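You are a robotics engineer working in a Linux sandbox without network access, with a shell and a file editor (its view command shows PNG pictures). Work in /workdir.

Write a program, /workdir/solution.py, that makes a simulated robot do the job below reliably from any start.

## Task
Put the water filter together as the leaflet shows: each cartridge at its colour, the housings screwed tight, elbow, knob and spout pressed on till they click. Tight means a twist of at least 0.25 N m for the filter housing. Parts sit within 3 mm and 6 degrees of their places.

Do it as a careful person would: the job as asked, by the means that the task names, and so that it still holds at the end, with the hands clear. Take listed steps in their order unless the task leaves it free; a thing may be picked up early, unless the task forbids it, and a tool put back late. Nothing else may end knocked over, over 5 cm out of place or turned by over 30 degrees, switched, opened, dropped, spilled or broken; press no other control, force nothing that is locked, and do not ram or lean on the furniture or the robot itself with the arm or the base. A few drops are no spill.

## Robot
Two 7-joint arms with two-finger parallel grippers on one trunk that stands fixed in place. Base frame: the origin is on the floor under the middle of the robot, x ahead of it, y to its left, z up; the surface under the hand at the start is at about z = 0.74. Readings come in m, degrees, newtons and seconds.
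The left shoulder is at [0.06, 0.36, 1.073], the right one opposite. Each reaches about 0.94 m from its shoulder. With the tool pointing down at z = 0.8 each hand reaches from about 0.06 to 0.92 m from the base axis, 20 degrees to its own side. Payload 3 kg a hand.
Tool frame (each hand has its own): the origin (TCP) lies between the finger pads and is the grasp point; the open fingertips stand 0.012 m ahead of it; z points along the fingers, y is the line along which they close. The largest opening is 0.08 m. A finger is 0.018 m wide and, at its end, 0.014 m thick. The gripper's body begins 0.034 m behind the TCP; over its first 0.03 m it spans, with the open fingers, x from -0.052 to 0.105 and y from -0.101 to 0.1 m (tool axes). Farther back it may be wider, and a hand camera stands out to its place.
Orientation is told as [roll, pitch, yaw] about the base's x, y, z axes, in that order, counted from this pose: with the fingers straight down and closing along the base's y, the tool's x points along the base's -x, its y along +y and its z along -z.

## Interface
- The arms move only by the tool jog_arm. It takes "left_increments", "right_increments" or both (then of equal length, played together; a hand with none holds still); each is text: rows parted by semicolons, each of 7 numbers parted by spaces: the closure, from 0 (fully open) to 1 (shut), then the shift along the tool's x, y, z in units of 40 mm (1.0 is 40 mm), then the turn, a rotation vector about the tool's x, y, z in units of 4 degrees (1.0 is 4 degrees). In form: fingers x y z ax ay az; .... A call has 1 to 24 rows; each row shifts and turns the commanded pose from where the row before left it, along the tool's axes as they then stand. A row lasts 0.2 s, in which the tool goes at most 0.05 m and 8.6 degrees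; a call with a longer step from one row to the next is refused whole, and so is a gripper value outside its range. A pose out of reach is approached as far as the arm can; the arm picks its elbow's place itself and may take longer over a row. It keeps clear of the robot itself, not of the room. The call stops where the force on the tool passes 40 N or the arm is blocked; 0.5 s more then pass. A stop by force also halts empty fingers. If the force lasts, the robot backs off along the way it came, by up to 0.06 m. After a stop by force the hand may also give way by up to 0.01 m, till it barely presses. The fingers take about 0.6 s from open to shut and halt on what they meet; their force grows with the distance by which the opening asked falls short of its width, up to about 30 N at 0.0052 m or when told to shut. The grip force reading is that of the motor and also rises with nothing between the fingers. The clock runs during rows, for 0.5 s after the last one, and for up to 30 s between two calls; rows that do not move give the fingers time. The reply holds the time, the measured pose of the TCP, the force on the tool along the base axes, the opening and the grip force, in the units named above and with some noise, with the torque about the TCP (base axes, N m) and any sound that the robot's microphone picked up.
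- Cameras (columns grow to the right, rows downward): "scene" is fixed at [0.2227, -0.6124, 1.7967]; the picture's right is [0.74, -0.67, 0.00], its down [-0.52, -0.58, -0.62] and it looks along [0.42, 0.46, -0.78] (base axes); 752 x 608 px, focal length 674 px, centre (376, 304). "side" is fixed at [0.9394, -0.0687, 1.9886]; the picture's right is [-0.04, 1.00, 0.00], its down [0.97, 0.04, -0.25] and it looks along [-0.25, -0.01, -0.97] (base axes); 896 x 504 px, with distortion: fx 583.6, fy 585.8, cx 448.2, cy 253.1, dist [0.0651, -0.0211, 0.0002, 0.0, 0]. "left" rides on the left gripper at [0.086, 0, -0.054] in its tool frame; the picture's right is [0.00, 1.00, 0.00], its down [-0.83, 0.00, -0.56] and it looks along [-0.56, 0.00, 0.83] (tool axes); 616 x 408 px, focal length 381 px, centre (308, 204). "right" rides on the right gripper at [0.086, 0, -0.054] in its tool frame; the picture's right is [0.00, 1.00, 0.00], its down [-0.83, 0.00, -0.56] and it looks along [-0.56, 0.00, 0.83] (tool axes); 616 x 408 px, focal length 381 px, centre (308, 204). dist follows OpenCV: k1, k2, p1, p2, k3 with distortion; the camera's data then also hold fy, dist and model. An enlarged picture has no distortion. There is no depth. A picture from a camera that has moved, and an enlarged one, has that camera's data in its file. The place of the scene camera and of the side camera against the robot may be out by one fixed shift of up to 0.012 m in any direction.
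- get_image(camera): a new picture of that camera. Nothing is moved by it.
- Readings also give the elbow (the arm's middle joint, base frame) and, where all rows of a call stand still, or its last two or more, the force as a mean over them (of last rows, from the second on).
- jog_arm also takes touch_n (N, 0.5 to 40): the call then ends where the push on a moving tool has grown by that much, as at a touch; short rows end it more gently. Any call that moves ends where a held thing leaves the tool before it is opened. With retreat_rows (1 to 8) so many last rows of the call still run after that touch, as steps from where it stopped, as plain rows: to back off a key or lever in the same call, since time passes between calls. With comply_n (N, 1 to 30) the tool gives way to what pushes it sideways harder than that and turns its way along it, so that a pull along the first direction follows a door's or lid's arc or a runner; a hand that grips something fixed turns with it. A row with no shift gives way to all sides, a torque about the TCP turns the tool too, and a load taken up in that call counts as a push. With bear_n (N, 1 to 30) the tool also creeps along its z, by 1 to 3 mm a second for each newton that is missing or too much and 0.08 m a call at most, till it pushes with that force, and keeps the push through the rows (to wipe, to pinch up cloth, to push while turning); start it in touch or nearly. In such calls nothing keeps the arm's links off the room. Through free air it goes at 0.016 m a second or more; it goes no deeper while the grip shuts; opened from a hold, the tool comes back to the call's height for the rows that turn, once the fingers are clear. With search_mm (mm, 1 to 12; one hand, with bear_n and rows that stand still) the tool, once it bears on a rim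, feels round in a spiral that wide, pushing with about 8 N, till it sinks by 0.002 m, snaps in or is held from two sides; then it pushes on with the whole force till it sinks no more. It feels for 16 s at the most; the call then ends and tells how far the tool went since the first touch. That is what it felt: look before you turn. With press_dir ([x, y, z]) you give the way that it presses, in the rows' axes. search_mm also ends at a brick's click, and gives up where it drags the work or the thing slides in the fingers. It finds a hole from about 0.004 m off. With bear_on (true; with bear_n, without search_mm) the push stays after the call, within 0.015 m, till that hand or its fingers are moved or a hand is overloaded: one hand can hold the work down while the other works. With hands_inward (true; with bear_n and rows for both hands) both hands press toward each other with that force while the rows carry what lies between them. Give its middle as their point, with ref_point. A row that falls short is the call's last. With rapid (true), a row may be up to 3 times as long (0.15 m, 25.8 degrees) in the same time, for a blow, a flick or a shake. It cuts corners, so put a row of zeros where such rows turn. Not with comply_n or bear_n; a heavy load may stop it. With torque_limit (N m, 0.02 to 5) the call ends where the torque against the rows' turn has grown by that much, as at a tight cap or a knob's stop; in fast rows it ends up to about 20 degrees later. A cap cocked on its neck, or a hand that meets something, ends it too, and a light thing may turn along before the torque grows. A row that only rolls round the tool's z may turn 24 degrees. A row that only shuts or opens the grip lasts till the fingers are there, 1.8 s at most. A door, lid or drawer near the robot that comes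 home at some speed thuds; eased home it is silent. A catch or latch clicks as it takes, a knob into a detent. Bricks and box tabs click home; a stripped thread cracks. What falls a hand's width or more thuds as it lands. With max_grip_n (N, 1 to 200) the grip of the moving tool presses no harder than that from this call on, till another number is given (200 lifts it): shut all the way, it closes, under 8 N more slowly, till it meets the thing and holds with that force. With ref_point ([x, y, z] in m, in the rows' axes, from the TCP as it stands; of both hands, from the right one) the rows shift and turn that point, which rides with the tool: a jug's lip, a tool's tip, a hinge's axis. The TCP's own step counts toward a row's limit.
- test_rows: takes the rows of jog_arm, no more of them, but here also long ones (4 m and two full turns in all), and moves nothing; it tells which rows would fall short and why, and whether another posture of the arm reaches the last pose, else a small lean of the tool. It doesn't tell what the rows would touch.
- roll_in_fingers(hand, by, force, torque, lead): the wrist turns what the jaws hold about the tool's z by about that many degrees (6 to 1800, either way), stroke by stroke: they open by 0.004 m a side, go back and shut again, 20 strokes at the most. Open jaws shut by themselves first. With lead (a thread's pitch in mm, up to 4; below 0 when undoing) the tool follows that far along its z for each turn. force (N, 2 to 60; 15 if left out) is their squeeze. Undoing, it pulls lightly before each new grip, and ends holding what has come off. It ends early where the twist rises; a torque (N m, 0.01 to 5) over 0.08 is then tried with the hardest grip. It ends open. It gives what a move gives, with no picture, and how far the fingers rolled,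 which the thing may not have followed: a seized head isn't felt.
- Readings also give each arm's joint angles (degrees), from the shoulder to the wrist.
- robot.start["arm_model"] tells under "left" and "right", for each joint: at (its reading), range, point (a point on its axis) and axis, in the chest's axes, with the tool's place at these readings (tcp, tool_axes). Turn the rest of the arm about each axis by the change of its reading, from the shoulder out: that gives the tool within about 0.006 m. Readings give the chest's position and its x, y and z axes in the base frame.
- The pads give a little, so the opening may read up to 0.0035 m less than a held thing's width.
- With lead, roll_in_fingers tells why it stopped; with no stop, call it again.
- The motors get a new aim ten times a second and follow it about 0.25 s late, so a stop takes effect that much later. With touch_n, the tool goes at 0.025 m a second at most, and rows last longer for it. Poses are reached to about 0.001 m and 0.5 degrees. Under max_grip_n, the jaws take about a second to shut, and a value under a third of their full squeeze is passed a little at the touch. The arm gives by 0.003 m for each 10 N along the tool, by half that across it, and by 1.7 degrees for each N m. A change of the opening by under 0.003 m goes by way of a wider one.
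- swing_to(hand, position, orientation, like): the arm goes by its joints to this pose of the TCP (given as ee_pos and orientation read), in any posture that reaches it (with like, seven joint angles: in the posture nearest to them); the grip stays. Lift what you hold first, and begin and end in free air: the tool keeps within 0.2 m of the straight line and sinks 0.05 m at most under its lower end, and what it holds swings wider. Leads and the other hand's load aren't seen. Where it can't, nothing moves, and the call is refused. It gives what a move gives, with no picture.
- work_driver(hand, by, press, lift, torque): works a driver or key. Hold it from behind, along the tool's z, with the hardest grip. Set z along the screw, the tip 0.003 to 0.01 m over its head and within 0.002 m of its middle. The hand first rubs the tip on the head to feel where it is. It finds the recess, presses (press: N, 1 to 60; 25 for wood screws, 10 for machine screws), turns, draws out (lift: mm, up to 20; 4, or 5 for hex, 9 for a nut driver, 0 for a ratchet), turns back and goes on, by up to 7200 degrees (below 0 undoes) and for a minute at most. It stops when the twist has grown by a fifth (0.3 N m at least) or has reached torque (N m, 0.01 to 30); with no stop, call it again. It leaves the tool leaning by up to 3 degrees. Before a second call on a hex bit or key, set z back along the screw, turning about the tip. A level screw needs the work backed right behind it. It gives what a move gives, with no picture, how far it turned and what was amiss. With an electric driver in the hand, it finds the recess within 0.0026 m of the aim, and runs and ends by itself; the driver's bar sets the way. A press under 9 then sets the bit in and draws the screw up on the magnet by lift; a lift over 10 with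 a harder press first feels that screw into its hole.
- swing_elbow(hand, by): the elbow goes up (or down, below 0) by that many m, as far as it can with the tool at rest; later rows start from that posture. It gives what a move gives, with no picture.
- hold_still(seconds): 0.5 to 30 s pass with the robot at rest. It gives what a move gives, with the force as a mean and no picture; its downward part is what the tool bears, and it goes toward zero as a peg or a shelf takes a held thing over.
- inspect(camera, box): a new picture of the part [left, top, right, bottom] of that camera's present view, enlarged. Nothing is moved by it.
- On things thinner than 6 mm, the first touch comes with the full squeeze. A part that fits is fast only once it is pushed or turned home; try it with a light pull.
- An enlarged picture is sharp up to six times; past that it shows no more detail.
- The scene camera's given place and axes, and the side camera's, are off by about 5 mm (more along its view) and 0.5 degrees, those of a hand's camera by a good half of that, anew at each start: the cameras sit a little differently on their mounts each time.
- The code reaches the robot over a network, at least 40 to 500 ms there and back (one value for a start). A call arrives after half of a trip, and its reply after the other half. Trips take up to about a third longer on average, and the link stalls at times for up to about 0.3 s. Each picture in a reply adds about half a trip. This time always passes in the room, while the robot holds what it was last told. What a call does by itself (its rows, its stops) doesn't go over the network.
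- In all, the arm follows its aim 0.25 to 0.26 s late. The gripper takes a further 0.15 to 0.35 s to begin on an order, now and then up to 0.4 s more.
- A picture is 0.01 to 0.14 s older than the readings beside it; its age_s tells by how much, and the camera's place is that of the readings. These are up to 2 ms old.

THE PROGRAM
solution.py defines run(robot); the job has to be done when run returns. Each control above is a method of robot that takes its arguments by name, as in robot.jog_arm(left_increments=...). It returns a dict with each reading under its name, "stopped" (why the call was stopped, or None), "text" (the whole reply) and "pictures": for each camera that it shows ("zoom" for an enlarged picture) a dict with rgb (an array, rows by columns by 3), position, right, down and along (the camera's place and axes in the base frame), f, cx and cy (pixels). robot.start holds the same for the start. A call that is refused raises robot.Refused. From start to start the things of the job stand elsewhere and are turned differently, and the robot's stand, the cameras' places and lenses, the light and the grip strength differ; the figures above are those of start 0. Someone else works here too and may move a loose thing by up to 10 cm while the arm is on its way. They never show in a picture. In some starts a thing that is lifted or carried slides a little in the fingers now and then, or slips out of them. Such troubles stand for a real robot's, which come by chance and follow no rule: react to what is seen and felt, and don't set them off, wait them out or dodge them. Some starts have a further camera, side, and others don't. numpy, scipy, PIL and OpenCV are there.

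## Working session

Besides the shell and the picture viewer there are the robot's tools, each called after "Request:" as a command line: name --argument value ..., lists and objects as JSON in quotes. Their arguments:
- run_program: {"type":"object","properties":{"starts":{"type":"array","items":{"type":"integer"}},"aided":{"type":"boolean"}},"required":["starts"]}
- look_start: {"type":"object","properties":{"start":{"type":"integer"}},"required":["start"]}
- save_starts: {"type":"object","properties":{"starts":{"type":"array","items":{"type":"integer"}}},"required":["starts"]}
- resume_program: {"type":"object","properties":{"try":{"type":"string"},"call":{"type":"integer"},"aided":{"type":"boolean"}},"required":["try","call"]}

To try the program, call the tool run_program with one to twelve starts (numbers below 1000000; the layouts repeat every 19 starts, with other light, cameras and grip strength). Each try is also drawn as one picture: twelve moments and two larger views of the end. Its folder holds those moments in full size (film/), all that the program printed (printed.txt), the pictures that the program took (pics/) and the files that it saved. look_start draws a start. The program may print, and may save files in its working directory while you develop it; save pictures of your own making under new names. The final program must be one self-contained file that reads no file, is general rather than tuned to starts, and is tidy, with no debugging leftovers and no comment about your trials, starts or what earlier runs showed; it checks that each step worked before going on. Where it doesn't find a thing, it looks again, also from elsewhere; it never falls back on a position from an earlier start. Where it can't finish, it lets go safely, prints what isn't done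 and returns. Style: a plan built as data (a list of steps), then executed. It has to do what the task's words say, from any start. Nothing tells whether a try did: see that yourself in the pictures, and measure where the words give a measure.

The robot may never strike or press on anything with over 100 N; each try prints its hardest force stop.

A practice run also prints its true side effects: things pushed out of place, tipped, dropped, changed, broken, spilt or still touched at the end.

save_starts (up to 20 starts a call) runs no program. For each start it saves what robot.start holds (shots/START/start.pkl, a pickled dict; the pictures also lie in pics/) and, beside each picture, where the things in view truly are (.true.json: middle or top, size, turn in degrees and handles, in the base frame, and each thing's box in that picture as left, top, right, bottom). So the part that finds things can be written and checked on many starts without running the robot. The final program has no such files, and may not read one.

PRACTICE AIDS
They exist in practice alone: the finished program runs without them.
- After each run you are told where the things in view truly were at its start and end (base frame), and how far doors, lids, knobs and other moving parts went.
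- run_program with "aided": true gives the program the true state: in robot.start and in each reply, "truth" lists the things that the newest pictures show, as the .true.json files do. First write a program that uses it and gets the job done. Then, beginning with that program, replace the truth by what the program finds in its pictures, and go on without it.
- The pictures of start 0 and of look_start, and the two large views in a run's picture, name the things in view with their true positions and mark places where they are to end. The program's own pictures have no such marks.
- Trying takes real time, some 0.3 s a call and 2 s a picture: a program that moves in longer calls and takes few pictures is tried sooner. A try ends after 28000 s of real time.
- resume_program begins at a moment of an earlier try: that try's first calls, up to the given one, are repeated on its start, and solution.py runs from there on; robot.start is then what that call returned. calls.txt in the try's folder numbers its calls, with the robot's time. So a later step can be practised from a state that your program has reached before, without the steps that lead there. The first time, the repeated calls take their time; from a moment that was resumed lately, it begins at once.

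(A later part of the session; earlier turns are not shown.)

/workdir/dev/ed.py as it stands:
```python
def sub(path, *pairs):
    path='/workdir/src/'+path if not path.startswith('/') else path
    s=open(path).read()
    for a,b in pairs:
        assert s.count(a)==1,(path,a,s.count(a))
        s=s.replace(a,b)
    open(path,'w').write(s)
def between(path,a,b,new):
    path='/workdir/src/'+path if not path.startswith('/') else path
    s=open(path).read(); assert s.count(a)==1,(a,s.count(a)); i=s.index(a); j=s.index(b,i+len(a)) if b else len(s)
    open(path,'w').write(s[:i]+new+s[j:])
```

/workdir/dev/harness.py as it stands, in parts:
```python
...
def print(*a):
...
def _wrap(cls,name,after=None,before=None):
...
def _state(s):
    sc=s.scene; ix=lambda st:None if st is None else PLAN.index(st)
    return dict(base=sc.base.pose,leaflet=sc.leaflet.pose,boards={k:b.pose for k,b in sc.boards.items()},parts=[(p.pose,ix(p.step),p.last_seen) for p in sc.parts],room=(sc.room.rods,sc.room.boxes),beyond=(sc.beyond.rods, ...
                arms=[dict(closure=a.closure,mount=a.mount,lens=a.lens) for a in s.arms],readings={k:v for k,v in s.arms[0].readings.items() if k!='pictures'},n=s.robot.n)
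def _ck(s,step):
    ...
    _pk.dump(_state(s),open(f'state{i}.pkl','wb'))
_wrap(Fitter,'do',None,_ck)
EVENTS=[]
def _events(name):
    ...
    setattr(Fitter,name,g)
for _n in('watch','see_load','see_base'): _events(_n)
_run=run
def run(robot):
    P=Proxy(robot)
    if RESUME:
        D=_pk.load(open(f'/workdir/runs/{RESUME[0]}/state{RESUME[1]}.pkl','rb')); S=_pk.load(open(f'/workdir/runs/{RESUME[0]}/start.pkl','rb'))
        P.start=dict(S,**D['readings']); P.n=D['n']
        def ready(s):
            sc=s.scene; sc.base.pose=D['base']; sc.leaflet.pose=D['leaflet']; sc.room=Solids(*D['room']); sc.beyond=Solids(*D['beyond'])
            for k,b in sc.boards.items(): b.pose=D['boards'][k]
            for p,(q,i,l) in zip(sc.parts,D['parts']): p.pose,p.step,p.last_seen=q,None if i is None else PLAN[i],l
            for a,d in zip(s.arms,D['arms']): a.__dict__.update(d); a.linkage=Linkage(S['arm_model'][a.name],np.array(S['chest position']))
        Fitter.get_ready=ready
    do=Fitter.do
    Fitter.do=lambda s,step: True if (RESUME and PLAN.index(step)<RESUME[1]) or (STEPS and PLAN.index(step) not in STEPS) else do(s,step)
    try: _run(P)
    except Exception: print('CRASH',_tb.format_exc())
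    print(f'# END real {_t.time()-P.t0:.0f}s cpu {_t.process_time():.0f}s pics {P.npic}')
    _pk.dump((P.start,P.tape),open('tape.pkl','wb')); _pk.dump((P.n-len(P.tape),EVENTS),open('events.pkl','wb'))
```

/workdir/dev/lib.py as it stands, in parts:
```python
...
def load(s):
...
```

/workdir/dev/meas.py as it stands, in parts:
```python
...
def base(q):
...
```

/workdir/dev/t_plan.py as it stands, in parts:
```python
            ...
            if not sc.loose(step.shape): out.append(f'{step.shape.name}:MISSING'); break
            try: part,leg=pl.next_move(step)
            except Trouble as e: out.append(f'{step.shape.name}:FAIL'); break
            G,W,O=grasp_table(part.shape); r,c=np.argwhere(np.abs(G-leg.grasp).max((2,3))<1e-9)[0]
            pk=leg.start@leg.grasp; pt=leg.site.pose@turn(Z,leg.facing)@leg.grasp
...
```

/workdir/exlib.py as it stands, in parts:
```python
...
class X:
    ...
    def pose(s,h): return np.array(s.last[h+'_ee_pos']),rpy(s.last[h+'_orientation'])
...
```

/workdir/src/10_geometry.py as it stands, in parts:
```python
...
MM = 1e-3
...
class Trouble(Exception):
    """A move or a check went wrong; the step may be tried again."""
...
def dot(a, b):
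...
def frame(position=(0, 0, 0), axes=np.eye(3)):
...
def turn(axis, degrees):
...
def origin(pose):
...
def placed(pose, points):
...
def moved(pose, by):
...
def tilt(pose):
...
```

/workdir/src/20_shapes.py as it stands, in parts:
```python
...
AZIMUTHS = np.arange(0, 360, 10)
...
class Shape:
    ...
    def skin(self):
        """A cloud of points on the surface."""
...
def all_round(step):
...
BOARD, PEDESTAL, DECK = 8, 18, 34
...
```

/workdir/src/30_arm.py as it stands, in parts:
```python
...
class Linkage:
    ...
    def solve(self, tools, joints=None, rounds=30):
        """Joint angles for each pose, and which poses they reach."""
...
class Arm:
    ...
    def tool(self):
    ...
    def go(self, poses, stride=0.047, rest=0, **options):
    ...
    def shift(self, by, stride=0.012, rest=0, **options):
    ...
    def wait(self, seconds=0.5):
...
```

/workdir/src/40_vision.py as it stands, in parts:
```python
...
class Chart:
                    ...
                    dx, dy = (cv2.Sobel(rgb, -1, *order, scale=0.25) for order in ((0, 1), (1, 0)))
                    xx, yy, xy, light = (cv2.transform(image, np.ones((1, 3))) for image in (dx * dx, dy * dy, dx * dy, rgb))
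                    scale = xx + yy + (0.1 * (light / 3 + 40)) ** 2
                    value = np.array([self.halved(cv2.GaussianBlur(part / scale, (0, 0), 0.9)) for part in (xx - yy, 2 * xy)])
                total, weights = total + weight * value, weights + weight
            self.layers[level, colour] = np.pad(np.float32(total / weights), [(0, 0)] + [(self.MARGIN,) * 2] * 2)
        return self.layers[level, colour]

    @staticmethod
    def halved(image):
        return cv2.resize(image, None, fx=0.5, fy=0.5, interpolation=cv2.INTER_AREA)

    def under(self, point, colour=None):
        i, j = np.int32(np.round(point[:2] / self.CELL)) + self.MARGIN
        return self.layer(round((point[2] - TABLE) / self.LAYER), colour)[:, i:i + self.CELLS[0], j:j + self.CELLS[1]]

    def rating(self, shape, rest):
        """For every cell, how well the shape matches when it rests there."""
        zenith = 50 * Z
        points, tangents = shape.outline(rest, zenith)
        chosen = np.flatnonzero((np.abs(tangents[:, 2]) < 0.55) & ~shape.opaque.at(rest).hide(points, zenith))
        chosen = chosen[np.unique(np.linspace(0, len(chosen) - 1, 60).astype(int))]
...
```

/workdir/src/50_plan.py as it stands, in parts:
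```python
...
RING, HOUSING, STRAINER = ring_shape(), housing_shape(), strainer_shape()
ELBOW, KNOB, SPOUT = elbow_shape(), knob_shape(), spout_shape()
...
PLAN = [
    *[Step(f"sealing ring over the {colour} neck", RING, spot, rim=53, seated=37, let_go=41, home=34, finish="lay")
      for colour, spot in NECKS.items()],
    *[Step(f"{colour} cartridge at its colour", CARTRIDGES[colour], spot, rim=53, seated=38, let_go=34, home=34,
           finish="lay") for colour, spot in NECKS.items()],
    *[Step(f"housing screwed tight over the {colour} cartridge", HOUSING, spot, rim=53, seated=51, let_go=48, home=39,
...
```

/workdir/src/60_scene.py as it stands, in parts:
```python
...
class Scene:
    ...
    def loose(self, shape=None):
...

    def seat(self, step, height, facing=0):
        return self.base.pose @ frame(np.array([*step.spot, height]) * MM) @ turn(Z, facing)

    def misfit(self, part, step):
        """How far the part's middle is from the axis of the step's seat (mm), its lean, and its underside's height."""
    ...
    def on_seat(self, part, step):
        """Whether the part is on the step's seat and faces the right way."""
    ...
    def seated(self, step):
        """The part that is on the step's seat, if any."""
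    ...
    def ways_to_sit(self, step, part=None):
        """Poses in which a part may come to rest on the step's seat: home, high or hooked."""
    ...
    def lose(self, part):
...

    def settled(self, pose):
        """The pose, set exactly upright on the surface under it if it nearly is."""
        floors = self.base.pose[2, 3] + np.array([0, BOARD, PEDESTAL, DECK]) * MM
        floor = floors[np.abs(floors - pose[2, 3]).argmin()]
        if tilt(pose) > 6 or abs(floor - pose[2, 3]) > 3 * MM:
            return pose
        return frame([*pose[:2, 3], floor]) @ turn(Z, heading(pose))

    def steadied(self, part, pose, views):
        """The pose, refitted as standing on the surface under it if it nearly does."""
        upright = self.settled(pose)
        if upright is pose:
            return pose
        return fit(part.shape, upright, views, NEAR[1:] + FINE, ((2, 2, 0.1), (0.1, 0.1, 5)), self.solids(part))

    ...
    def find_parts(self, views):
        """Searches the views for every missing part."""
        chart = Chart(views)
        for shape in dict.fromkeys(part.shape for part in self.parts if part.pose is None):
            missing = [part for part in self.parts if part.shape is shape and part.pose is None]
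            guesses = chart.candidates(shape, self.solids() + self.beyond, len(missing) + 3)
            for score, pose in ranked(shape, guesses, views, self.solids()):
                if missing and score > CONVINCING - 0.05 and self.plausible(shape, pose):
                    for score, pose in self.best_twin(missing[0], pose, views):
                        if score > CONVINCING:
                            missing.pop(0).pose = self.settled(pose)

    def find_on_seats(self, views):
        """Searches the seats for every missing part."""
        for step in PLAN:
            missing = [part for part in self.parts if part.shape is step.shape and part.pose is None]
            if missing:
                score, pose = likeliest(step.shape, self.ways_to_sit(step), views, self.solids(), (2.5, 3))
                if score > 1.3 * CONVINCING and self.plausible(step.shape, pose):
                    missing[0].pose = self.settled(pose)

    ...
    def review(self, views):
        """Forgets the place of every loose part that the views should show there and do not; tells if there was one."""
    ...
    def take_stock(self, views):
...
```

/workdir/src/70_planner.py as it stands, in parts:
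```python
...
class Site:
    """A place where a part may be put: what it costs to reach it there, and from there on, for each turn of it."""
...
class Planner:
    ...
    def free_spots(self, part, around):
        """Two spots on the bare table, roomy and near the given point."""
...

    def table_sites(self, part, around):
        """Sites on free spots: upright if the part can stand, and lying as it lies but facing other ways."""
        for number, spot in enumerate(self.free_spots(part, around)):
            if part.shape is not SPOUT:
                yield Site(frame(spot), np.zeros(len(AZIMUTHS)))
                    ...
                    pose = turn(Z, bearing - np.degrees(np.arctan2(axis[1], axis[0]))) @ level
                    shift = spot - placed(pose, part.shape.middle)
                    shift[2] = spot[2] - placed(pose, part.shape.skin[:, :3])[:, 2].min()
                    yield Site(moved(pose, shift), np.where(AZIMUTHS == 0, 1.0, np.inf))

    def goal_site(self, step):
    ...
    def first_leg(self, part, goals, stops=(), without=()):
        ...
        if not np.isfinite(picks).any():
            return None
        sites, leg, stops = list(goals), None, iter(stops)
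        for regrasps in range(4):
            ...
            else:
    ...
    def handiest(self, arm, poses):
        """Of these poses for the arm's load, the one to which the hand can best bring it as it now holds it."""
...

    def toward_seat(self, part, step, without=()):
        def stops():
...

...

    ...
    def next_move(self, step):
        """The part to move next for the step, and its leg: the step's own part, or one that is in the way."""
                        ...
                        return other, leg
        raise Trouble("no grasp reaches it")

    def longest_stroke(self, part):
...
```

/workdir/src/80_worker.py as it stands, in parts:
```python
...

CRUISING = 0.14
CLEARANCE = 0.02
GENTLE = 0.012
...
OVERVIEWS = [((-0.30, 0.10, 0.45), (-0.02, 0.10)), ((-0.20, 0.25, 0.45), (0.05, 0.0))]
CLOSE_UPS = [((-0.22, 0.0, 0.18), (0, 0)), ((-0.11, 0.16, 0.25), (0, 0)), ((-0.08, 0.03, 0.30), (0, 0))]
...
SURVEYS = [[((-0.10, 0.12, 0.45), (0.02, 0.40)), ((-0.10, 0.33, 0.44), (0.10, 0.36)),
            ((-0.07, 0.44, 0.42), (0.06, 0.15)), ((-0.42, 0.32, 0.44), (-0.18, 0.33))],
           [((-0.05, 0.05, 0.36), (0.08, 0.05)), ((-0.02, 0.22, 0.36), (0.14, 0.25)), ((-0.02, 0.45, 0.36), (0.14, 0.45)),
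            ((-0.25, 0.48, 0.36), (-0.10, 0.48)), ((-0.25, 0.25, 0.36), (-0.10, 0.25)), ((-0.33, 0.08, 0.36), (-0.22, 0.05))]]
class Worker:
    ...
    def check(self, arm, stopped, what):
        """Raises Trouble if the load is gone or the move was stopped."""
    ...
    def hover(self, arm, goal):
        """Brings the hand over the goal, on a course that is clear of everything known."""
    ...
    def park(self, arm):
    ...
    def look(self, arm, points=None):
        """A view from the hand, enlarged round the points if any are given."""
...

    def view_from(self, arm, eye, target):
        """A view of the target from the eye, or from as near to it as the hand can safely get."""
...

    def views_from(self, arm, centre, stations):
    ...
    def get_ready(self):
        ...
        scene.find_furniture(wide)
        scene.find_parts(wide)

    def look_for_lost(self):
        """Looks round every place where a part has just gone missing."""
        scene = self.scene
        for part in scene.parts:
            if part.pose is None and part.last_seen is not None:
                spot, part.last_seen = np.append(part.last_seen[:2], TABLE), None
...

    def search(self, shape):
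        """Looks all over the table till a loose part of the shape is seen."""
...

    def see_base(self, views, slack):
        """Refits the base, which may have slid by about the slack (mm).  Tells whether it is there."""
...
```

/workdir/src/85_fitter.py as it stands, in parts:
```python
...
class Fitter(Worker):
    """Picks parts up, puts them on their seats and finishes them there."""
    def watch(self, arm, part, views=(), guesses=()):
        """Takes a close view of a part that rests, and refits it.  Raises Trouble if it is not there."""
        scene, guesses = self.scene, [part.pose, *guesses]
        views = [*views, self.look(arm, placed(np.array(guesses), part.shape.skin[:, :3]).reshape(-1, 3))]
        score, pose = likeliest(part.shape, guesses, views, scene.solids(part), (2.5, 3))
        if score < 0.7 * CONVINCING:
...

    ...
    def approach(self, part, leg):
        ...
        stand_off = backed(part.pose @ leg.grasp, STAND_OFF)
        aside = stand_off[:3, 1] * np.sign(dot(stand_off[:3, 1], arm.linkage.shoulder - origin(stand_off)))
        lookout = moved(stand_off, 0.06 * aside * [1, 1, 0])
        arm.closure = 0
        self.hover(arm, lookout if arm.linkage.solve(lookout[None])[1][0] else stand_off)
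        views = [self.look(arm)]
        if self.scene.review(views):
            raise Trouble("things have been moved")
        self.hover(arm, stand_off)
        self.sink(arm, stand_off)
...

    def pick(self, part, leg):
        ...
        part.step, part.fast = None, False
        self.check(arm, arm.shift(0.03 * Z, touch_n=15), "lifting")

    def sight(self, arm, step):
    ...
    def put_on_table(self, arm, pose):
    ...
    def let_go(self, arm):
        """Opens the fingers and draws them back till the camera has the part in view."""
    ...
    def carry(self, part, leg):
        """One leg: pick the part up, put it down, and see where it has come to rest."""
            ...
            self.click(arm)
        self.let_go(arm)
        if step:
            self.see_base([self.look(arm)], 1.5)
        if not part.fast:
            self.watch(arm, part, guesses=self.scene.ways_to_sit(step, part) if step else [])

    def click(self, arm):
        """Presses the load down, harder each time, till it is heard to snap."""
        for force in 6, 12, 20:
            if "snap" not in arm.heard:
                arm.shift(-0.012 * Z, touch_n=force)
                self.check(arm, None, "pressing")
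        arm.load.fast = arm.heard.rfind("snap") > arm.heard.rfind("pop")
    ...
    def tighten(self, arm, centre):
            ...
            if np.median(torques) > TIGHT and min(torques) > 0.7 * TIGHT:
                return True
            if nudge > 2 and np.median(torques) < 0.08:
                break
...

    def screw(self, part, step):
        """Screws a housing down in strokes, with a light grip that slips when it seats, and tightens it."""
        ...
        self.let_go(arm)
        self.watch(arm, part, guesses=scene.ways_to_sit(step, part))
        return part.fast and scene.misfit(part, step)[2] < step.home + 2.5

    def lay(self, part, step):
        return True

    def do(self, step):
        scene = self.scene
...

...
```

```bash
cd /workdir/dev; export OMP_NUM_THREADS=1; cat > /tmp/p2.py <<'E'
import sys; sys.path.insert(0,'/workdir/dev')
from ed import *
sub('60_scene.py',
("""    def settled(self, pose):
        \"\"\"The pose, set exactly upright on the surface under it if it nearly is.\"\"\"
        floors = self.base.pose[2, 3] + np.array([0, BOARD, PEDESTAL, DECK]) * MM
""","""    def settled(self, shape, pose):
        \"\"\"The pose, set exactly upright on the surface under it if it nearly is.\"\"\"
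        floors = self.base.pose[2, 3] + np.array([0, BOARD, PEDESTAL] + [DECK] * (shape not in (HOUSING, KNOB))) * MM
"""),
("upright = self.settled(pose)","upright = self.settled(part.shape, pose)"),
("missing.pop(0).pose = self.settled(pose)","missing.pop(0).pose = self.settled(shape, pose)"),
("missing[0].pose = self.settled(pose)","missing[0].pose = self.settled(step.shape, pose)"),
("""    def seat(self, step, height, facing=0):""","""    def missing(self, shape=None):
        return [part for part in self.parts if part.pose is None and shape in (None, part.shape)]

    def seat(self, step, height, facing=0):"""),
("""        for shape in dict.fromkeys(part.shape for part in self.parts if part.pose is None):
            missing = [part for part in self.parts if part.shape is shape and part.pose is None]
""","""        for shape in dict.fromkeys(part.shape for part in self.missing()):
            missing = self.missing(shape)
"""),
("""            missing = [part for part in self.parts if part.shape is step.shape and part.pose is None]
""","""            missing = self.missing(step.shape)
"""))
sub('80_worker.py',
("CRUISING = 0.14","CRUISING = 0.155"),
("""        scene.find_parts(wide)
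""","""        scene.find_parts(wide)
        self.search()
"""),
("""        for part in scene.parts:
            if part.pose is None and part.last_seen is not None:""","""        for part in scene.missing():
            if part.pose is None and part.last_seen is not None:"""))
between('80_worker.py',"    def search(self, shape):","    def see_base(","""    def search(self, shape=None):
        \"\"\"Looks all over the table, from ever more places, while a part (of the shape, if one is given) is missing.\"\"\"
        scene = self.scene
        for stations in SURVEYS[::-1]:
            if scene.missing(shape):
                scene.take_stock([view for arm in self.arms for view in
                                  self.views_from(arm, origin(scene.base.pose), OVERVIEWS[:1] + CLOSE_UPS[-1:] + stations)])

""")
sub('80_worker.py',("""    def view_from(self, arm, eye, target):""","""    def close_view(self, arm, shape, poses):
        return self.look(arm, placed(np.array(poses), shape.skin[:, :3]).reshape(-1, 3))

    def step_aside(self, arm, tool):
        \"\"\"Hovers beside the pose, for a view from another side.\"\"\"
        aside = tool[:3, 1] * np.sign(dot(tool[:3, 1], arm.linkage.shoulder - origin(tool)))
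        lookout = moved(tool, 0.06 * aside * [1, 1, 0])
        self.hover(arm, lookout if arm.linkage.solve(lookout[None])[1][0] else tool)

    def view_from(self, arm, eye, target):"""))
sub('85_fitter.py',
("""        views = [*views, self.look(arm, placed(np.array(guesses), part.shape.skin[:, :3]).reshape(-1, 3))]
""","""        views = [*views, self.close_view(arm, part.shape, guesses)]
"""),
("""        aside = stand_off[:3, 1] * np.sign(dot(stand_off[:3, 1], arm.linkage.shoulder - origin(stand_off)))
        lookout = moved(stand_off, 0.06 * aside * [1, 1, 0])
        arm.closure = 0
        self.hover(arm, lookout if arm.linkage.solve(lookout[None])[1][0] else stand_off)
        views = [self.look(arm)]
        if self.scene.review(views):
            raise Trouble("things have been moved")
""","""        arm.closure = 0
        self.step_aside(arm, stand_off)
        if self.scene.review([self.look(arm)]):
            raise Trouble("things have been moved")
        views = [self.close_view(arm, part.shape, [part.pose])]
"""),
("""        self.check(arm, arm.shift(0.03 * Z, touch_n=15), "lifting")
""","""        if arm.shift(0.03 * Z, touch_n=15) and arm.opening > 0.004:
            arm.go(tool, GENTLE, touch_n=20)
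            arm.load = None
            raise Trouble(f"the {part.shape.name} does not come up")
        self.check(arm, None, "lifting")
"""),
("""        self.let_go(arm)
        if step:
            self.see_base([self.look(arm)], 1.5)
        if not part.fast:
            self.watch(arm, part, guesses=self.scene.ways_to_sit(step, part) if step else [])
""","""        self.let_go(arm)
        self.look_back(arm, part, step)

    def look_back(self, arm, part, step=None):
        \"\"\"Sees from two sides where a part that was just let go has come to rest.\"\"\"
        guesses = self.scene.ways_to_sit(step, part) if step else []
        views = [self.close_view(arm, part.shape, [part.pose, *guesses])]
        self.step_aside(arm, arm.tool)
        if step:
            self.see_base([*views, self.look(arm)], 1.5)
        self.watch(arm, part, views, guesses)
"""),
("""        self.watch(arm, part, guesses=scene.ways_to_sit(step, part))
        return part.fast and scene.misfit(part, step)[2] < step.home + 2.5

    def lay(self, part, step):
        return True
""","""        self.look_back(arm, part, step)
        if not scene.on_seat(part, step):
            part.step = None
        return part.fast and part.step and scene.misfit(part, step)[2] < step.home + 2.5
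"""))
between('85_fitter.py',"    def do(self, step):",None,'''    def advance(self, step):
        """Makes the step's next move.  Tells whether the step is done."""
        scene = self.scene
        self.look_for_lost()
        part = scene.seated(step)
        if part:
            return step.finish != "screw" or self.screw(part, step)
        if not scene.loose(step.shape):
            self.search(step.shape)
            if not scene.loose(step.shape):
                raise Trouble(f"no {step.shape.name} is to be seen")
            return False
        move = self.planner.next_move(step)
        if not move:
            for part in scene.loose(step.shape):
                scene.lose(part)
            raise Trouble("no grasp reaches it where it was seen")
        self.carry(*move)
        return False

    def free_hand(self, arm):
        """Puts the hand's load, if it still has one, down on a free spot, and opens the fingers."""
        part = arm.load
        arm.wait(1)
        if part and arm.opening > 0.004:
            self.attempt("setting it aside", lambda: self.put_on_table(arm, self.planner.resting_place(arm)))
        self.let_go(arm)
        if part:
            self.scene.lose(part)

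    def attempt(self, name, action):
        """The action's result, or None if it ran into trouble."""
        try:
            return action()
        except (Trouble, self.robot.Refused) as trouble:
            print(f"{name}: {trouble}")
            return None

    def persist(self, name, action, tries):
        """Repeats the action till it succeeds, and frees the hands after each mishap."""
        for _ in range(tries):
            if self.attempt(name, action):
                return True
            for arm in self.arms:
                if arm.load or arm.closure:
                    self.attempt("freeing the hand", lambda: self.free_hand(arm))
        return False


def run(robot):
    fitter = Fitter(robot)
    to_do = list(PLAN)
    if fitter.persist("looking round", fitter.get_ready, tries=3):
        while to_do and fitter.persist(to_do[0].name, lambda: fitter.advance(to_do[0]), tries=14):
            to_do.pop(0)
    for arm in fitter.arms:
        fitter.attempt("parking", lambda: fitter.park(arm))
    print("Not done: " + "; ".join(step.name for step in to_do) if to_do else "The water filter is put together.")
''')
sub('80_worker.py',("""        self.search()
""","""        self.search()
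        return True
"""))
sub('70_planner.py',("""        raise Trouble("no grasp reaches it")
""","""        return None
"""),
("""    def toward_seat(self""","""    def resting_place(self, arm):
        \"\"\"A pose on a free spot of the table in which the arm can leave its load.\"\"\"
        shape, spots = arm.load.shape, list(self.free_spots(arm.load, [0.5, 0.2 * arm.side]))
        attitudes = [frame(axes=rests[0, :3, :3]) for rests in shape.rests if tilt(rests[0]) > 85]
        attitudes += [np.eye(4)] * (shape is not SPOUT)
        poses = [self.on_spot(shape, turned, spot) for spot in spots for attitude in attitudes
                 for turned in turn(Z, all_round(20)) @ attitude]
        if not poses:
            raise Trouble("the table has no free spot")
        return self.handiest(arm, np.array(poses))

    def toward_seat(self"""),
("""                    shift = spot - placed(pose, part.shape.middle)
                    shift[2] = spot[2] - placed(pose, part.shape.skin[:, :3])[:, 2].min()
                    yield Site(moved(pose, shift), np.where(AZIMUTHS == 0, 1.0, np.inf))
""","""                    yield Site(self.on_spot(part.shape, pose, spot), np.where(AZIMUTHS == 0, 1.0, np.inf))
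"""),
("""    def table_sites(self, part, around):""","""    @staticmethod
    def on_spot(shape, attitude, spot):
        under = np.append(placed(attitude, shape.middle)[:2], placed(attitude, shape.skin[:, :3])[:, 2].min())
        return moved(attitude, spot - under)

    def table_sites(self, part, around):"""))
sub('/workdir/dev/harness.py',
("_wrap(Fitter,'do',None,_ck)",""),
("""    do=Fitter.do
    Fitter.do=lambda s,step: True if (RESUME and PLAN.index(step)<RESUME[1]) or (STEPS and PLAN.index(step) not in STEPS) else do(s,step)
""","""    per=Fitter.persist
    def persist(s,name,action,tries):
        step=next((x for x in PLAN if x.name==name),None)
        if step:
            if (RESUME and PLAN.index(step)<RESUME[1]) or (STEPS and PLAN.index(step) not in STEPS): return True
            _ck(s,step)
        return per(s,name,action,tries)
    Fitter.persist=persist
"""),
("        Fitter.get_ready=ready","            return True\n        Fitter.get_ready=ready"),
("parts=[(p.pose,ix(p.step),p.last_seen) for p in sc.parts]","parts=[(p.pose,ix(p.step),p.last_seen) for p in sc.parts],fast=[p.fast for p in sc.parts]"),
("for _n in('watch','see_load','see_base'): _events(_n)","for _n in('watch','see_load','see_base','look_back','look_for_lost'): _events(_n)"))
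sub('/workdir/dev/t_plan.py',("""            try: part,leg=pl.next_move(step)
            except Trouble as e: out.append(f'{step.shape.name}:FAIL'); break
""","""            mv=pl.next_move(step)
            if not mv: out.append(f'{step.shape.name}:FAIL'); break
            part,leg=mv
"""))
E
python /tmp/p2.py; cd ..; ./build.sh; cd dev; cat t_scene.py; (time python t_scene.py 0 1 2 3 4 5 6 7 8 9 > /tmp/s1.txt) & python t_scene.py 10 11 12 13 14 15 16 17 18 > /tmp/s2.txt; wait; cat /tmp/s1.txt /tmp/s2.txt | cut -c1-330
```

```text
from lib import *
cal=pickle.load(open('/workdir/data/cal.pkl','rb'))
NAMES={'housing':'filter housing','blue cartridge':'mineral cartridge','black cartridge':'carbon cartridge','white cartridge':'sediment cartridge','ring':'sealing ring','knob':'tap knob','elbow':'inlet elbow','strainer':'thimble strainer','spout':'swivel spout','leaflet':'leaflet'}
for s in map(int,sys.argv[1:]):
    d,arms,V=load(s); t0=time.time(); base,l=cal[s]
    for n in arms: arms[n].lens=l[n]
    W=[V[i] for i in(0,3,4,5,6,7,8,11,12,13,14,15)]
    sc=Scene(); sc.base.pose=base; sc.find_furniture(W); t1=time.time(); sc.find_parts(W)
    txt=''
    for p in sc.parts+[sc.leaflet]:
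        if p.pose is None: txt+=f' {p.shape.name}:MISSING'; continue
        t=min([t for t in d['truth'] if t['name']==NAMES[p.shape.name]],key=lambda t:norm(p.middle-t['centre'])); e=(p.middle-t['centre'])*1e3
        if p is sc.leaflet: e[0]+=22
        txt+=f" {p.shape.name[:3]}:{merit(p.shape,p.pose,W,sc.solids(p)):.2f}"+(f'(BAD {e.round()})' if norm(e)>6 else '')
    print(s,txt,[b.pose is not None for b in sc.boards.values()],f'{t1-t0:.0f}s {time.time()-t1:.0f}s',flush=True)
    pickle.dump(dict(base=base,leaflet=sc.leaflet.pose,boards={k:b.pose for k,b in sc.boards.items()},parts=[p.pose for p in sc.parts],room=(sc.room.rods,sc.room.boxes)),open(f'/workdir/data/scene{s}.pkl','wb'))
0  hou:0.56 hou:0.53 hou:0.53 whi:0.61 bla:0.72 blu:0.72 rin:0.72 rin:0.68 rin:0.43 kno:0.68 elb:0.70 str:0.63 spo:0.50 lea:0.93 [True, True] 2s 26s
1  hou:0.41 hou:0.37 hou:0.38 whi:0.62 bla:0.66 blu:0.64 rin:0.60 rin:0.63 rin:0.59 kno:0.57 elb:0.51 str:0.52 spo:0.43 lea:0.80 [True, True] 3s 25s
2  hou:0.51 hou:0.42 hou:0.39 whi:0.55 bla:0.71 blu:0.68 rin:0.65 rin:0.54 rin:0.50 kno:0.59 elb:0.58 str:0.51 spo:0.44 lea:0.85 [True, True] 2s 23s
3  hou:0.49 hou:0.47 hou:0.38 whi:0.50 bla:0.67 blu:0.56 rin:0.55 rin:0.52 rin:0.49 kno:0.52 elb:0.54 str:0.47 spo:0.51 lea:0.77 [True, True] 2s 23s
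4  hou:0.40 hou:0.38 hou:0.35 whi:0.47 bla:0.69 blu:0.61 rin:0.64 rin:0.59 rin:0.59 kno:0.58 elb:0.55 str:0.52 spo:0.40 lea:0.83 [True, True] 2s 21s
5  hou:0.53 hou:0.47 hou:0.44 whi:0.50 bla:0.73 blu:0.69 rin:0.68 rin:0.61 rin:0.58 kno:0.65 elb:0.57 str:0.56 spo:0.50 lea:0.87 [True, True] 2s 21s
6  hou:0.58 hou:0.43 hou:0.39 whi:0.50 bla:0.61 blu:0.63 rin:0.55 rin:0.53 rin:0.49 kno:0.55 elb:0.53 str:0.62 spo:0.47 lea:0.76 [True, True] 2s 23s
7  hou:0.53 hou:0.52 hou:0.42 whi:0.60 bla:0.55 blu:0.67 rin:0.65 rin:0.43 rin:0.41 kno:0.60 elb:0.70 str:0.59 spo:0.56 lea:0.89 [True, True] 3s 28s
8  hou:0.47 hou:0.43 hou:0.48 whi:0.58 bla:0.66 blu:0.67 rin:0.64 rin:0.54 rin:0.52 kno:0.61 elb:0.44 str:0.52 spo:0.38 lea:0.82 [True, True] 3s 26s
9  hou:0.54 hou:0.50 hou:0.45 whi:0.61 bla:0.67 blu:0.68 rin:0.66 rin:0.62 rin:0.56 kno:0.58 elb:0.62 str:0.61 spo:0.43 lea:0.87 [True, True] 3s 24s
10  hou:0.54 hou:0.40 hou:0.35 whi:0.50 bla:0.58 blu:0.63 rin:0.58 rin:0.54 rin:0.54 kno:0.56 elb:0.55 str:0.40 spo:0.36 lea:0.78 [True, True] 2s 23s
11  hou:0.51 hou:0.52 hou:0.41 whi:0.59 bla:0.66 blu:0.73 rin:0.67 rin:0.62 rin:0.58 kno:0.55 elb:0.65 str:0.53 spo:0.52 lea:0.89 [True, True] 2s 25s
12  hou:0.59 hou:0.49 hou:0.43 whi:0.56 bla:0.76 blu:0.70 rin:0.71 rin:0.65 rin:0.62 kno:0.60 elb:0.57 str:0.49 spo:0.57 lea:0.89 [True, True] 3s 22s
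13  hou:0.47 hou:0.43 housing:MISSING whi:0.42 bla:0.65 blu:0.56 rin:0.55 rin:0.50 rin:0.48 kno:0.55 elb:0.55 str:0.45 spo:0.47 lea:0.71 [True, True] 2s 23s
14  hou:0.52 hou:0.55 hou:0.40 whi:0.58 bla:0.66 blu:0.72 rin:0.69 rin:0.63 rin:0.65 kno:0.64 elb:0.52 str:0.60 spo:0.53 lea:0.90 [True, True] 3s 22s
15  hou:0.55 hou:0.54 hou:0.50 whi:0.62 bla:0.58 blu:0.67 rin:0.65 rin:0.61 rin:0.60 kno:0.63 elb:0.63 str:0.50 spout:MISSING lea:0.84 [True, True] 2s 22s
16  hou:0.43 hou:0.40 hou:0.40 whi:0.48 bla:0.61 blu:0.61 rin:0.61 rin:0.56 rin:0.54 kno:0.55 elb:0.52 str:0.42 spo:0.38 lea:0.78 [True, True] 2s 23s
17  hou:0.53 hou:0.52 hou:0.43 whi:0.61 bla:0.69 blu:0.67 rin:0.68 rin:0.64 rin:0.57 kno:0.59 elb:0.69 str:0.53 spo:0.54 lea:0.91 [True, True] 3s 27s
18  hou:0.54 hou:0.51 hou:0.46 whi:0.55 bla:0.65 blu:0.70 rin:0.69 rin:0.60 rin:0.56 kno:0.56 elb:0.62 str:0.53 spo:0.53 lea:0.89 [True, True] 3s 26s
real	4m26.488s
user	4m28.715s
sys	0m1.285s
```

Request:
run_program --starts '[2,3,5,6,9,11]' --aided true

```text
start 2: the program ran to its end; ended at 4248 s after 3556 calls; force stops 0; side effects: none; picture: runs/017_start2/film.png
truly, at the start (base frame, m): sealing ring middle [0.574, 0.375, 0.76], turned 91.0 degrees; sediment cartridge middle [0.688, 0.541, 0.795], turned 106.0 degrees; sealing ring middle [0.669, 0.377, 0.76], turned 91.0 degrees; carbon cartridge middle [0.468, 0.393, 0.787], turned -70.0 degrees; sealing ring middle [0.764, 0.378, 0.76], turned 91.0 degrees; mineral cartridge middle [0.636, 0.436, 0.795], turned -173.0 degrees; thimble strainer middle [0.784, -0.161, 0.762], turned 140.0 degrees; filter housing middle [0.529, -0.238, 0.802], turned 10.0 degrees; filter housing middle [0.63, -0.368, 0.794], turned -82.0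 degrees; filter housing middle [0.788, -0.269, 0.802], turned 33.0 degrees; inlet elbow middle [0.634, -0.104, 0.77], turned -91.0 degrees; tap knob middle [0.671, -0.184, 0.76], turned 39.0 degrees; swivel spout middle [0.825, -0.124, 0.753], turned -123.0 degrees; housing board middle [0.673, -0.167, 0.754], turned -91.0 degrees; water filter base middle [0.667, 0.128, 0.768], turned -90.0 degrees; cartridge board middle [0.669, 0.432, 0.75], turned -89.0 degrees
truly, at the end (base frame, m): sealing ring middle [0.691, 0.043, 0.776], turned 126.0 degrees; sediment cartridge middle [0.697, 0.212, 0.821], turned -95.0 degrees; sealing ring middle [0.698, 0.212, 0.776], turned 96.0 degrees; carbon cartridge middle [0.694, 0.127, 0.821], turned -93.0 degrees; sealing ring middle [0.695, 0.128, 0.776], turned -103.0 degrees; mineral cartridge middle [0.691, 0.043, 0.821], turned -17.0 degrees; thimble strainer middle [0.784, -0.161, 0.762], turned 140.0 degrees; filter housing middle [0.698, 0.212, 0.833], turned -132.0 degrees; filter housing middle [0.63, -0.368, 0.794], turned -82.0 degrees; filter housing middle [0.695, 0.127, 0.833], turned 41.0 degrees; inlet elbow middle [0.634, -0.104, 0.77], turned -91.0 degrees; tap knob middle [0.671, -0.184, 0.76], turned 39.0 degrees; swivel spout middle [0.825, -0.124, 0.753], turned -123.0 degrees; lemon curd jar middle [0.442, -0.622, 0.775], turned -90.0 degrees
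blue cartridge at its colour: the blue cartridge slipped out
Not done: housing screwed tight over the black cartridge; housing screwed tight over the blue cartridge; strainer in the inlet; elbow clicked onto the inlet; knob clicked onto its stem; spout clicked onto its post

start 3: the program ran to its end; ended at 1640 s after 1081 calls; force stops 0; side effects: none; picture: runs/017_start3/film.png
truly, at the start (base frame, m): sealing ring middle [0.565, 0.252, 0.76], turned 91.0 degrees; sediment cartridge middle [0.892, 0.313, 0.787], turned 3.0 degrees; sealing ring middle [0.66, 0.254, 0.76], turned 91.0 degrees; carbon cartridge middle [0.478, 0.471, 0.787], turned -75.0 degrees; sealing ring middle [0.755, 0.255, 0.76], turned 91.0 degrees; mineral cartridge middle [0.709, 0.503, 0.758], turned 7.0 degrees; thimble strainer middle [0.466, -0.235, 0.754], turned 33.0 degrees; filter housing middle [0.553, -0.306, 0.802], turned 138.0 degrees; filter housing middle [0.656, -0.298, 0.802], turned 152.0 degrees; filter housing middle [0.868, -0.44, 0.767], turned 40.0 degrees; inlet elbow middle [0.638, -0.221, 0.77], turned 43.0 degrees; tap knob middle [0.713, -0.22, 0.76], turned 64.0 degrees; swivel spout middle [0.786, -0.251, 0.754], turned 97.0 degrees; cartridge board middle [0.659, 0.309, 0.75], turned -89.0 degrees; housing board middle [0.666, -0.273, 0.754], turned -86.0 degrees; water filter base middle [0.667, 0.028, 0.768], turned -90.0 degrees
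truly, at the end (base frame, m): sealing ring middle [0.691, -0.043, 0.776], turned 51.0 degrees; sediment cartridge middle [0.688, 0.126, 0.821], turned 174.0 degrees; sealing ring middle [0.689, 0.126, 0.776], turned 10.0 degrees; carbon cartridge middle [0.69, 0.04, 0.821], turned -116.0 degrees; sealing ring middle [0.691, 0.041, 0.776], turned 92.0 degrees; mineral cartridge middle [0.691, -0.045, 0.821], turned -149.0 degrees; thimble strainer middle [0.621, 0.139, 0.788], turned 127.0 degrees; filter housing middle [0.69, 0.041, 0.833], turned 67.0 degrees; filter housing middle [0.689, 0.126, 0.833], turned -127.0 degrees; filter housing middle [0.691, -0.044, 0.833], turned -69.0 degrees; inlet elbow middle [0.621, 0.148, 0.796], turned -91.0 degrees; tap knob middle [0.713, -0.22, 0.76], turned 64.0 degrees; swivel spout middle [0.786, -0.251, 0.754], turned 97.0 degrees
seat
setting it aside: the ring sits awkwardly in the fingers
blue cartridge at its colour: the base is not to be seen
blue cartridge at its colour: the blue cartridge slipped out
housing screwed tight over the white cartridge: drawing back: stopped in row 2 (right hand): the force on the tool changed by as much as was asked; the commanded pose now lies on the row's line, as far along as the tool got
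housing screwed tight over the white cartridge: drawing back: stopped in row 2 (left hand): the force on the tool changed by as much as was asked; the commanded pose now lies on the row's line, as far along as the tool got
housing screwed tight over the white cartridge: drawing back: stopped in row 2 (left hand): the force on the tool changed by as much as was asked; the commanded pose now lies on the row's line, as far along as the tool got
housing screwed tight over the blue cartridge: the base is not to be seen
housing screwed tight over the blue cartridge: the housing does not go onto its seat
housing screwed tight over the blue cartridge: crossing: stopped in row 7 (left hand): the arm was blocked (forearm on something outside); the commanded pose is now the measured one
housing screwed tight over the blue cartridge: crossing: stopped in row 2 (left hand): the arm was blocked (forearm on something outside); the commanded pose is now the measured one
housing screwed tight over the blue cartridge: crossing: stopped in row 2 (left hand): the arm was blocked; the commanded pose is now the measured one
housing screwed tight over the blue cartridge: drawing back: stopped in row 2 (right hand): the force on the tool changed by as much as was asked; the commanded pose now lies on the row's line, as far along as the tool got
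knob clicked onto its stem: out of reach
knob clicked onto its stem: out of reach
knob clicked onto its stem: out of reach
knob clicked onto its stem: out of reach
knob clicked onto its stem: out of reach
knob clicked onto its stem: out of reach
knob clicked onto its stem: out of reach
knob clicked onto its stem: out of reach
knob clicked onto its stem: out of reach
knob clicked onto its stem: out of reach
knob clicked onto its stem: out of reach
knob clicked onto its stem: out of reach
knob clicked onto its stem: out of reach
knob clicked onto its stem: out of reach
parking: crossing: stopped in row 2 (left hand): the arm was blocked; the commanded pose is now the measured one
Not done: knob clicked onto its stem; spout clicked onto its post

start 5: the program ran to its end; ended at 2080 s after 1432 calls; force stops 0; side effects: none; picture: runs/017_start5/film.png
truly, at the start (base frame, m): sealing ring middle [0.576, 0.391, 0.76], turned 90.0 degrees; sediment cartridge middle [0.741, 0.477, 0.795], turned 19.0 degrees; sealing ring middle [0.671, 0.39, 0.76], turned 90.0 degrees; carbon cartridge middle [0.401, 0.331, 0.787], turned -152.0 degrees; sealing ring middle [0.766, 0.39, 0.76], turned 90.0 degrees; mineral cartridge middle [0.578, 0.472, 0.795], turned -164.0 degrees; thimble strainer middle [0.441, 0.105, 0.754], turned -72.0 degrees; filter housing middle [0.552, -0.285, 0.802], turned -98.0 degrees; filter housing middle [0.635, -0.241, 0.802], turned 91.0 degrees; filter housing middle [0.769, -0.242, 0.802], turned -7.0 degrees; inlet elbow middle [0.603, -0.15, 0.77], turned -139.0 degrees; tap knob middle [0.662, -0.049, 0.757], turned 170.0 degrees; swivel spout middle [0.853, -0.124, 0.751], turned -68.0 degrees; water filter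 base middle [0.667, 0.128, 0.768], turned -90.0 degrees; housing board middle [0.633, -0.181, 0.754], turned -89.0 degrees; cartridge board middle [0.672, 0.445, 0.75], turned -90.0 degrees
truly, at the end (base frame, m): sealing ring middle [0.695, 0.045, 0.776], turned 102.0 degrees; sediment cartridge middle [0.694, 0.213, 0.821], turned -11.0 degrees; sealing ring middle [0.695, 0.214, 0.776], turned 61.0 degrees; carbon cartridge middle [0.694, 0.129, 0.821], turned -171.0 degrees; sealing ring middle [0.694, 0.13, 0.776], turned 50.0 degrees; mineral cartridge middle [0.694, 0.045, 0.821], turned -134.0 degrees; filter housing middle [0.695, 0.044, 0.833], turned 62.0 degrees; filter housing middle [0.695, 0.214, 0.833], turned -64.0 degrees; filter housing middle [0.695, 0.129, 0.833], turned -166.0 degrees; inlet elbow middle [0.627, 0.237, 0.796], turned -91.0 degrees; tap knob middle [0.627, 0.129, 0.79], turned 104.0 degrees; swivel spout middle [0.407, 0.067, 0.75], turned -145.0 degrees; lemon curd jar middle [0.442, -0.622, 0.775], turned -90.0 degrees
spout clicked onto its post: the spout slipped out
spout clicked onto its post: the spout slipped out
spout clicked onto its post: the base is not to be seen
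spout clicked onto its post: the base is not to be seen
spout clicked onto its post: the base is not to be seen
spout clicked onto its post: the base is not to be seen
spout clicked onto its post: the base is not to be seen
spout clicked onto its post: the base is not to be seen
spout clicked onto its post: the base is not to be seen
spout clicked onto its post: the base is not to be seen
spout clicked onto its post: the base is not to be seen
spout clicked onto its post: the spout slipped out
spout clicked onto its post: the base is not to be seen
spout clicked onto its post: the base is not to be seen
setting it aside: the spout slipped out
Not done: spout clicked onto its post

start 6: the program ran to its end; ended at 926 s after 634 calls; force stops 1, the hardest at 42 N; side effects: pressed on wallx+ with the arm or base; picture: runs/017_start6/film.png
truly, at the start (base frame, m): sealing ring middle [0.616, 0.22, 0.76], turned 92.0 degrees; sediment cartridge middle [0.807, 0.386, 0.795], turned 85.0 degrees; sealing ring middle [0.711, 0.223, 0.76], turned 92.0 degrees; carbon cartridge middle [0.579, 0.376, 0.795], turned -91.0 degrees; sealing ring middle [0.806, 0.226, 0.76], turned 92.0 degrees; mineral cartridge middle [0.68, 0.366, 0.795], turned 167.0 degrees; thimble strainer middle [0.601, -0.46, 0.762], turned 24.0 degrees; filter housing middle [0.647, -0.372, 0.802], turned -99.0 degrees; filter housing middle [0.738, -0.535, 0.767], turned -168.0 degrees; filter housing middle [0.831, -0.428, 0.802], turned -166.0 degrees; inlet elbow middle [0.656, -0.256, 0.77], turned -158.0 degrees; tap knob middle [0.71, -0.237, 0.76], turned -79.0 degrees; swivel spout middle [0.854, -0.275, 0.758], turned -8.0 degrees; cartridge board middle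 [0.709, 0.278, 0.75], turned -88.0 degrees; water filter base middle [0.717, -0.022, 0.768], turned -90.0 degrees; housing board middle [0.711, -0.327, 0.754], turned -82.0 degrees
truly, at the end (base frame, m): sealing ring middle [0.744, -0.106, 0.776], turned -69.0 degrees; sediment cartridge middle [0.744, 0.063, 0.821], turned -105.0 degrees; sealing ring middle [0.745, 0.064, 0.776], turned 71.0 degrees; carbon cartridge middle [0.744, -0.021, 0.821], turned 30.0 degrees; sealing ring middle [0.745, -0.021, 0.776], turned -8.0 degrees; mineral cartridge middle [0.746, -0.106, 0.821], turned -64.0 degrees; thimble strainer middle [0.601, -0.46, 0.762], turned 24.0 degrees; filter housing middle [0.745, 0.063, 0.833], turned 98.0 degrees; filter housing middle [0.745, -0.107, 0.842], turned -69.0 degrees; filter housing middle [0.745, -0.022, 0.833], turned 134.0 degrees; inlet elbow middle [0.656, -0.256, 0.77], turned -158.0 degrees; tap knob middle [0.71, -0.237, 0.76], turned -79.0 degrees; swivel spout middle [0.854, -0.275, 0.758], turned -8.0 degrees; cartridge board middle [0.709, 0.278, 0.75], turned -88.0 degrees
housing screwed tight over the blue cartridge: reaching: stopped in row 1 (right hand): the force on the tool changed by as much as was asked; the commanded pose now lies on the row's line, as far along as the tool got
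housing screwed tight over the blue cartridge: the housing slipped out
housing screwed tight over the blue cartridge: the base is not to be seen
housing screwed tight over the blue cartridge: the housing slipped out
housing screwed tight over the blue cartridge: the housing slipped out
housing screwed tight over the blue cartridge: crossing: stopped in row 16 (left hand): the arm was blocked (forearm on something outside); the commanded pose is now the measured one
housing screwed tight over the blue cartridge: crossing: stopped in row 2 (left hand): the arm was blocked (forearm on something outside); the commanded pose is now the measured one
housing screwed tight over the blue cartridge: crossing: stopped in row 2 (left hand): the arm was blocked (forearm on something outside); the commanded pose is now the measured one
housing screwed tight over the blue cartridge: crossing: stopped in row 2 (left hand): the arm was blocked (forearm on something outside); the commanded pose is now the measured one
housing screwed tight over the blue cartridge: crossing: stopped in row 2 (left hand): the arm was blocked (forearm on something outside); the commanded pose is now the measured one
housing screwed tight over the blue cartridge: crossing: stopped in row 2 (left hand): the arm was blocked (forearm on something outside); the commanded pose is now the measured one
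housing screwed tight over the blue cartridge: crossing: stopped in row 2 (left hand): the arm was blocked (forearm on something outside); the commanded pose is now the measured one
housing screwed tight over the blue cartridge: crossing: stopped in row 2 (left hand): the arm was blocked (forearm on something outside); the commanded pose is now the measured one
parking: crossing: stopped in row 2 (left hand): the arm was blocked (forearm on something outside); the commanded pose is now the measured one
Not done: housing screwed tight over the blue cartridge; strainer in the inlet; elbow clicked onto the inlet; knob clicked onto its stem; spout clicked onto its post

start 9: the program ran to its end; ended at 1177 s after 802 calls; force stops 0; side effects: none; picture: runs/017_start9/film.png
truly, at the start (base frame, m): sealing ring middle [0.563, 0.393, 0.76], turned 95.0 degrees; sediment cartridge middle [0.713, 0.472, 0.795], turned 22.0 degrees; sealing ring middle [0.658, 0.4, 0.76], turned 95.0 degrees; carbon cartridge middle [0.52, 0.499, 0.795], turned 71.0 degrees; sealing ring middle [0.753, 0.408, 0.76], turned 95.0 degrees; mineral cartridge middle [0.605, 0.531, 0.795], turned -100.0 degrees; thimble strainer middle [0.799, -0.06, 0.762], turned -48.0 degrees; filter housing middle [0.413, -0.215, 0.767], turned -95.0 degrees; filter housing middle [0.605, -0.129, 0.802], turned -143.0 degrees; filter housing middle [0.653, -0.349, 0.768], turned 167.0 degrees; inlet elbow middle [0.622, -0.051, 0.77], turned 74.0 degrees; tap knob middle [0.682, -0.08, 0.76], turned -110.0 degrees; swivel spout middle [0.753, -0.125, 0.821], turned -94.0 degrees; housing board middle [0.642, -0.169, 0.754], turned -94.0 degrees; water filter base middle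 [0.667, 0.128, 0.768], turned -90.0 degrees
truly, at the end (base frame, m): sealing ring middle [0.693, 0.043, 0.776], turned 115.0 degrees; sediment cartridge middle [0.694, 0.213, 0.821], turned 2.0 degrees; sealing ring middle [0.694, 0.213, 0.776], turned 40.0 degrees; carbon cartridge middle [0.694, 0.128, 0.821], turned 31.0 degrees; sealing ring middle [0.694, 0.127, 0.776], turned 82.0 degrees; mineral cartridge middle [0.694, 0.043, 0.821], turned 29.0 degrees; thimble strainer middle [0.837, -0.006, 0.747], turned -161.0 degrees; filter housing middle [0.695, 0.128, 0.833], turned -24.0 degrees; filter housing middle [0.695, 0.213, 0.833], turned -132.0 degrees; filter housing middle [0.816, -0.037, 0.768], turned 16.0 degrees; inlet elbow middle [0.622, -0.051, 0.77], turned 74.0 degrees; tap knob middle [0.682, -0.08, 0.76], turned -110.0 degrees; swivel spout middle [0.752, -0.125, 0.821], turned -95.0 degrees; lemon curd jar middle [0.442, -0.622, 0.775], turned -90.0 degrees
housing screwed tight over the blue cartridge: the housing is not where it was
housing screwed tight over the blue cartridge: no grasp reaches it where it was seen
housing screwed tight over the blue cartridge: no grasp reaches it where it was seen
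housing screwed tight over the blue cartridge: no grasp reaches it where it was seen
housing screwed tight over the blue cartridge: no grasp reaches it where it was seen
housing screwed tight over the blue cartridge: no grasp reaches it where it was seen
housing screwed tight over the blue cartridge: no grasp reaches it where it was seen
housing screwed tight over the blue cartridge: no grasp reaches it where it was seen
housing screwed tight over the blue cartridge: no grasp reaches it where it was seen
housing screwed tight over the blue cartridge: no grasp reaches it where it was seen
housing screwed tight over the blue cartridge: no grasp reaches it where it was seen
housing screwed tight over the blue cartridge: no grasp reaches it where it was seen
housing screwed tight over the blue cartridge: no grasp reaches it where it was seen
housing screwed tight over the blue cartridge: no grasp reaches it where it was seen
Not done: housing screwed tight over the blue cartridge; strainer in the inlet; elbow clicked onto the inlet; knob clicked onto its stem; spout clicked onto its post

start 11: the program ran to its end; ended at 2054 s after 1229 calls; force stops 0; side effects: none; picture: runs/017_start11/film.png
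truly, at the start (base frame, m): sealing ring middle [0.625, 0.238, 0.76], turned 93.0 degrees; sediment cartridge middle [0.786, 0.386, 0.795], turned 13.0 degrees; sealing ring middle [0.72, 0.242, 0.76], turned 93.0 degrees; carbon cartridge middle [0.406, 0.194, 0.787], turned 100.0 degrees; sealing ring middle [0.815, 0.247, 0.76], turned 93.0 degrees; mineral cartridge middle [0.658, 0.327, 0.795], turned 66.0 degrees; thimble strainer middle [0.851, -0.031, 0.754], turned 94.0 degrees; filter housing middle [0.583, -0.375, 0.802], turned -145.0 degrees; filter housing middle [0.712, -0.355, 0.802], turned -96.0 degrees; filter housing middle [0.854, -0.377, 0.802], turned 145.0 degrees; inlet elbow middle [0.659, -0.227, 0.77], turned -84.0 degrees; tap knob middle [0.71, -0.207, 0.76], turned 171.0 degrees; swivel spout middle [0.84, -0.28, 0.754], turned 78.0 degrees; housing board middle [0.717, -0.327, 0.754], turned -90.0 degrees; cartridge board middle [0.718, 0.297, 0.75], turned -87.0 degrees; water filter base middle [0.717, -0.022, 0.768], turned -90.0 degrees
truly, at the end (base frame, m): sealing ring middle [0.747, -0.106, 0.776], turned -69.0 degrees; sediment cartridge middle [0.747, 0.064, 0.821], turned 164.0 degrees; sealing ring middle [0.746, 0.064, 0.776], turned -76.0 degrees; carbon cartridge middle [0.746, -0.021, 0.821], turned -100.0 degrees; sealing ring middle [0.746, -0.021, 0.776], turned 153.0 degrees; mineral cartridge middle [0.746, -0.105, 0.821], turned -164.0 degrees; thimble strainer middle [0.679, 0.078, 0.788], turned 35.0 degrees; filter housing middle [0.746, -0.106, 0.833], turned 63.0 degrees; filter housing middle [0.746, 0.064, 0.833], turned 103.0 degrees; filter housing middle [0.746, -0.021, 0.833], turned 166.0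 degrees; inlet elbow middle [0.678, 0.087, 0.796], turned -89.0 degrees; tap knob middle [0.678, -0.021, 0.79], turned 75.0 degrees; swivel spout middle [0.506, -0.077, 0.75], turned 129.0 degrees
black cartridge at its colour: crossing: stopped in row 13 (left hand): the arm was blocked; the commanded pose is now the measured one
black cartridge at its colour: crossing: stopped in row 2 (left hand): the arm was blocked; the commanded pose is now the measured one
black cartridge at its colour: crossing: stopped in row 2 (left hand): the arm was blocked; the commanded pose is now the measured one
black cartridge at its colour: crossing: stopped in row 2 (left hand): the arm was blocked; the commanded pose is now the measured one
housing screwed tight over the white cartridge: things have been moved
spout clicked onto its post: drawing back: stopped in row 1 (right hand): the force on the tool changed by as much as was asked; the commanded pose now lies on the row's line, as far along as the tool got
spout clicked onto its post: the base is not to be seen
spout clicked onto its post: the base is not to be seen
spout clicked onto its post: the base is not to be seen
spout clicked onto its post: the base is not to be seen
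spout clicked onto its post: the base is not to be seen
spout clicked onto its post: the base is not to be seen
spout clicked onto its post: the base is not to be seen
spout clicked onto its post: the base is not to be seen
spout clicked onto its post: the base is not to be seen
spout clicked onto its post: the base is not to be seen
spout clicked onto its post: the base is not to be seen
spout clicked onto its post: the base is not to be seen
spout clicked onto its post: the base is not to be seen
Not done: spout clicked onto its post
```

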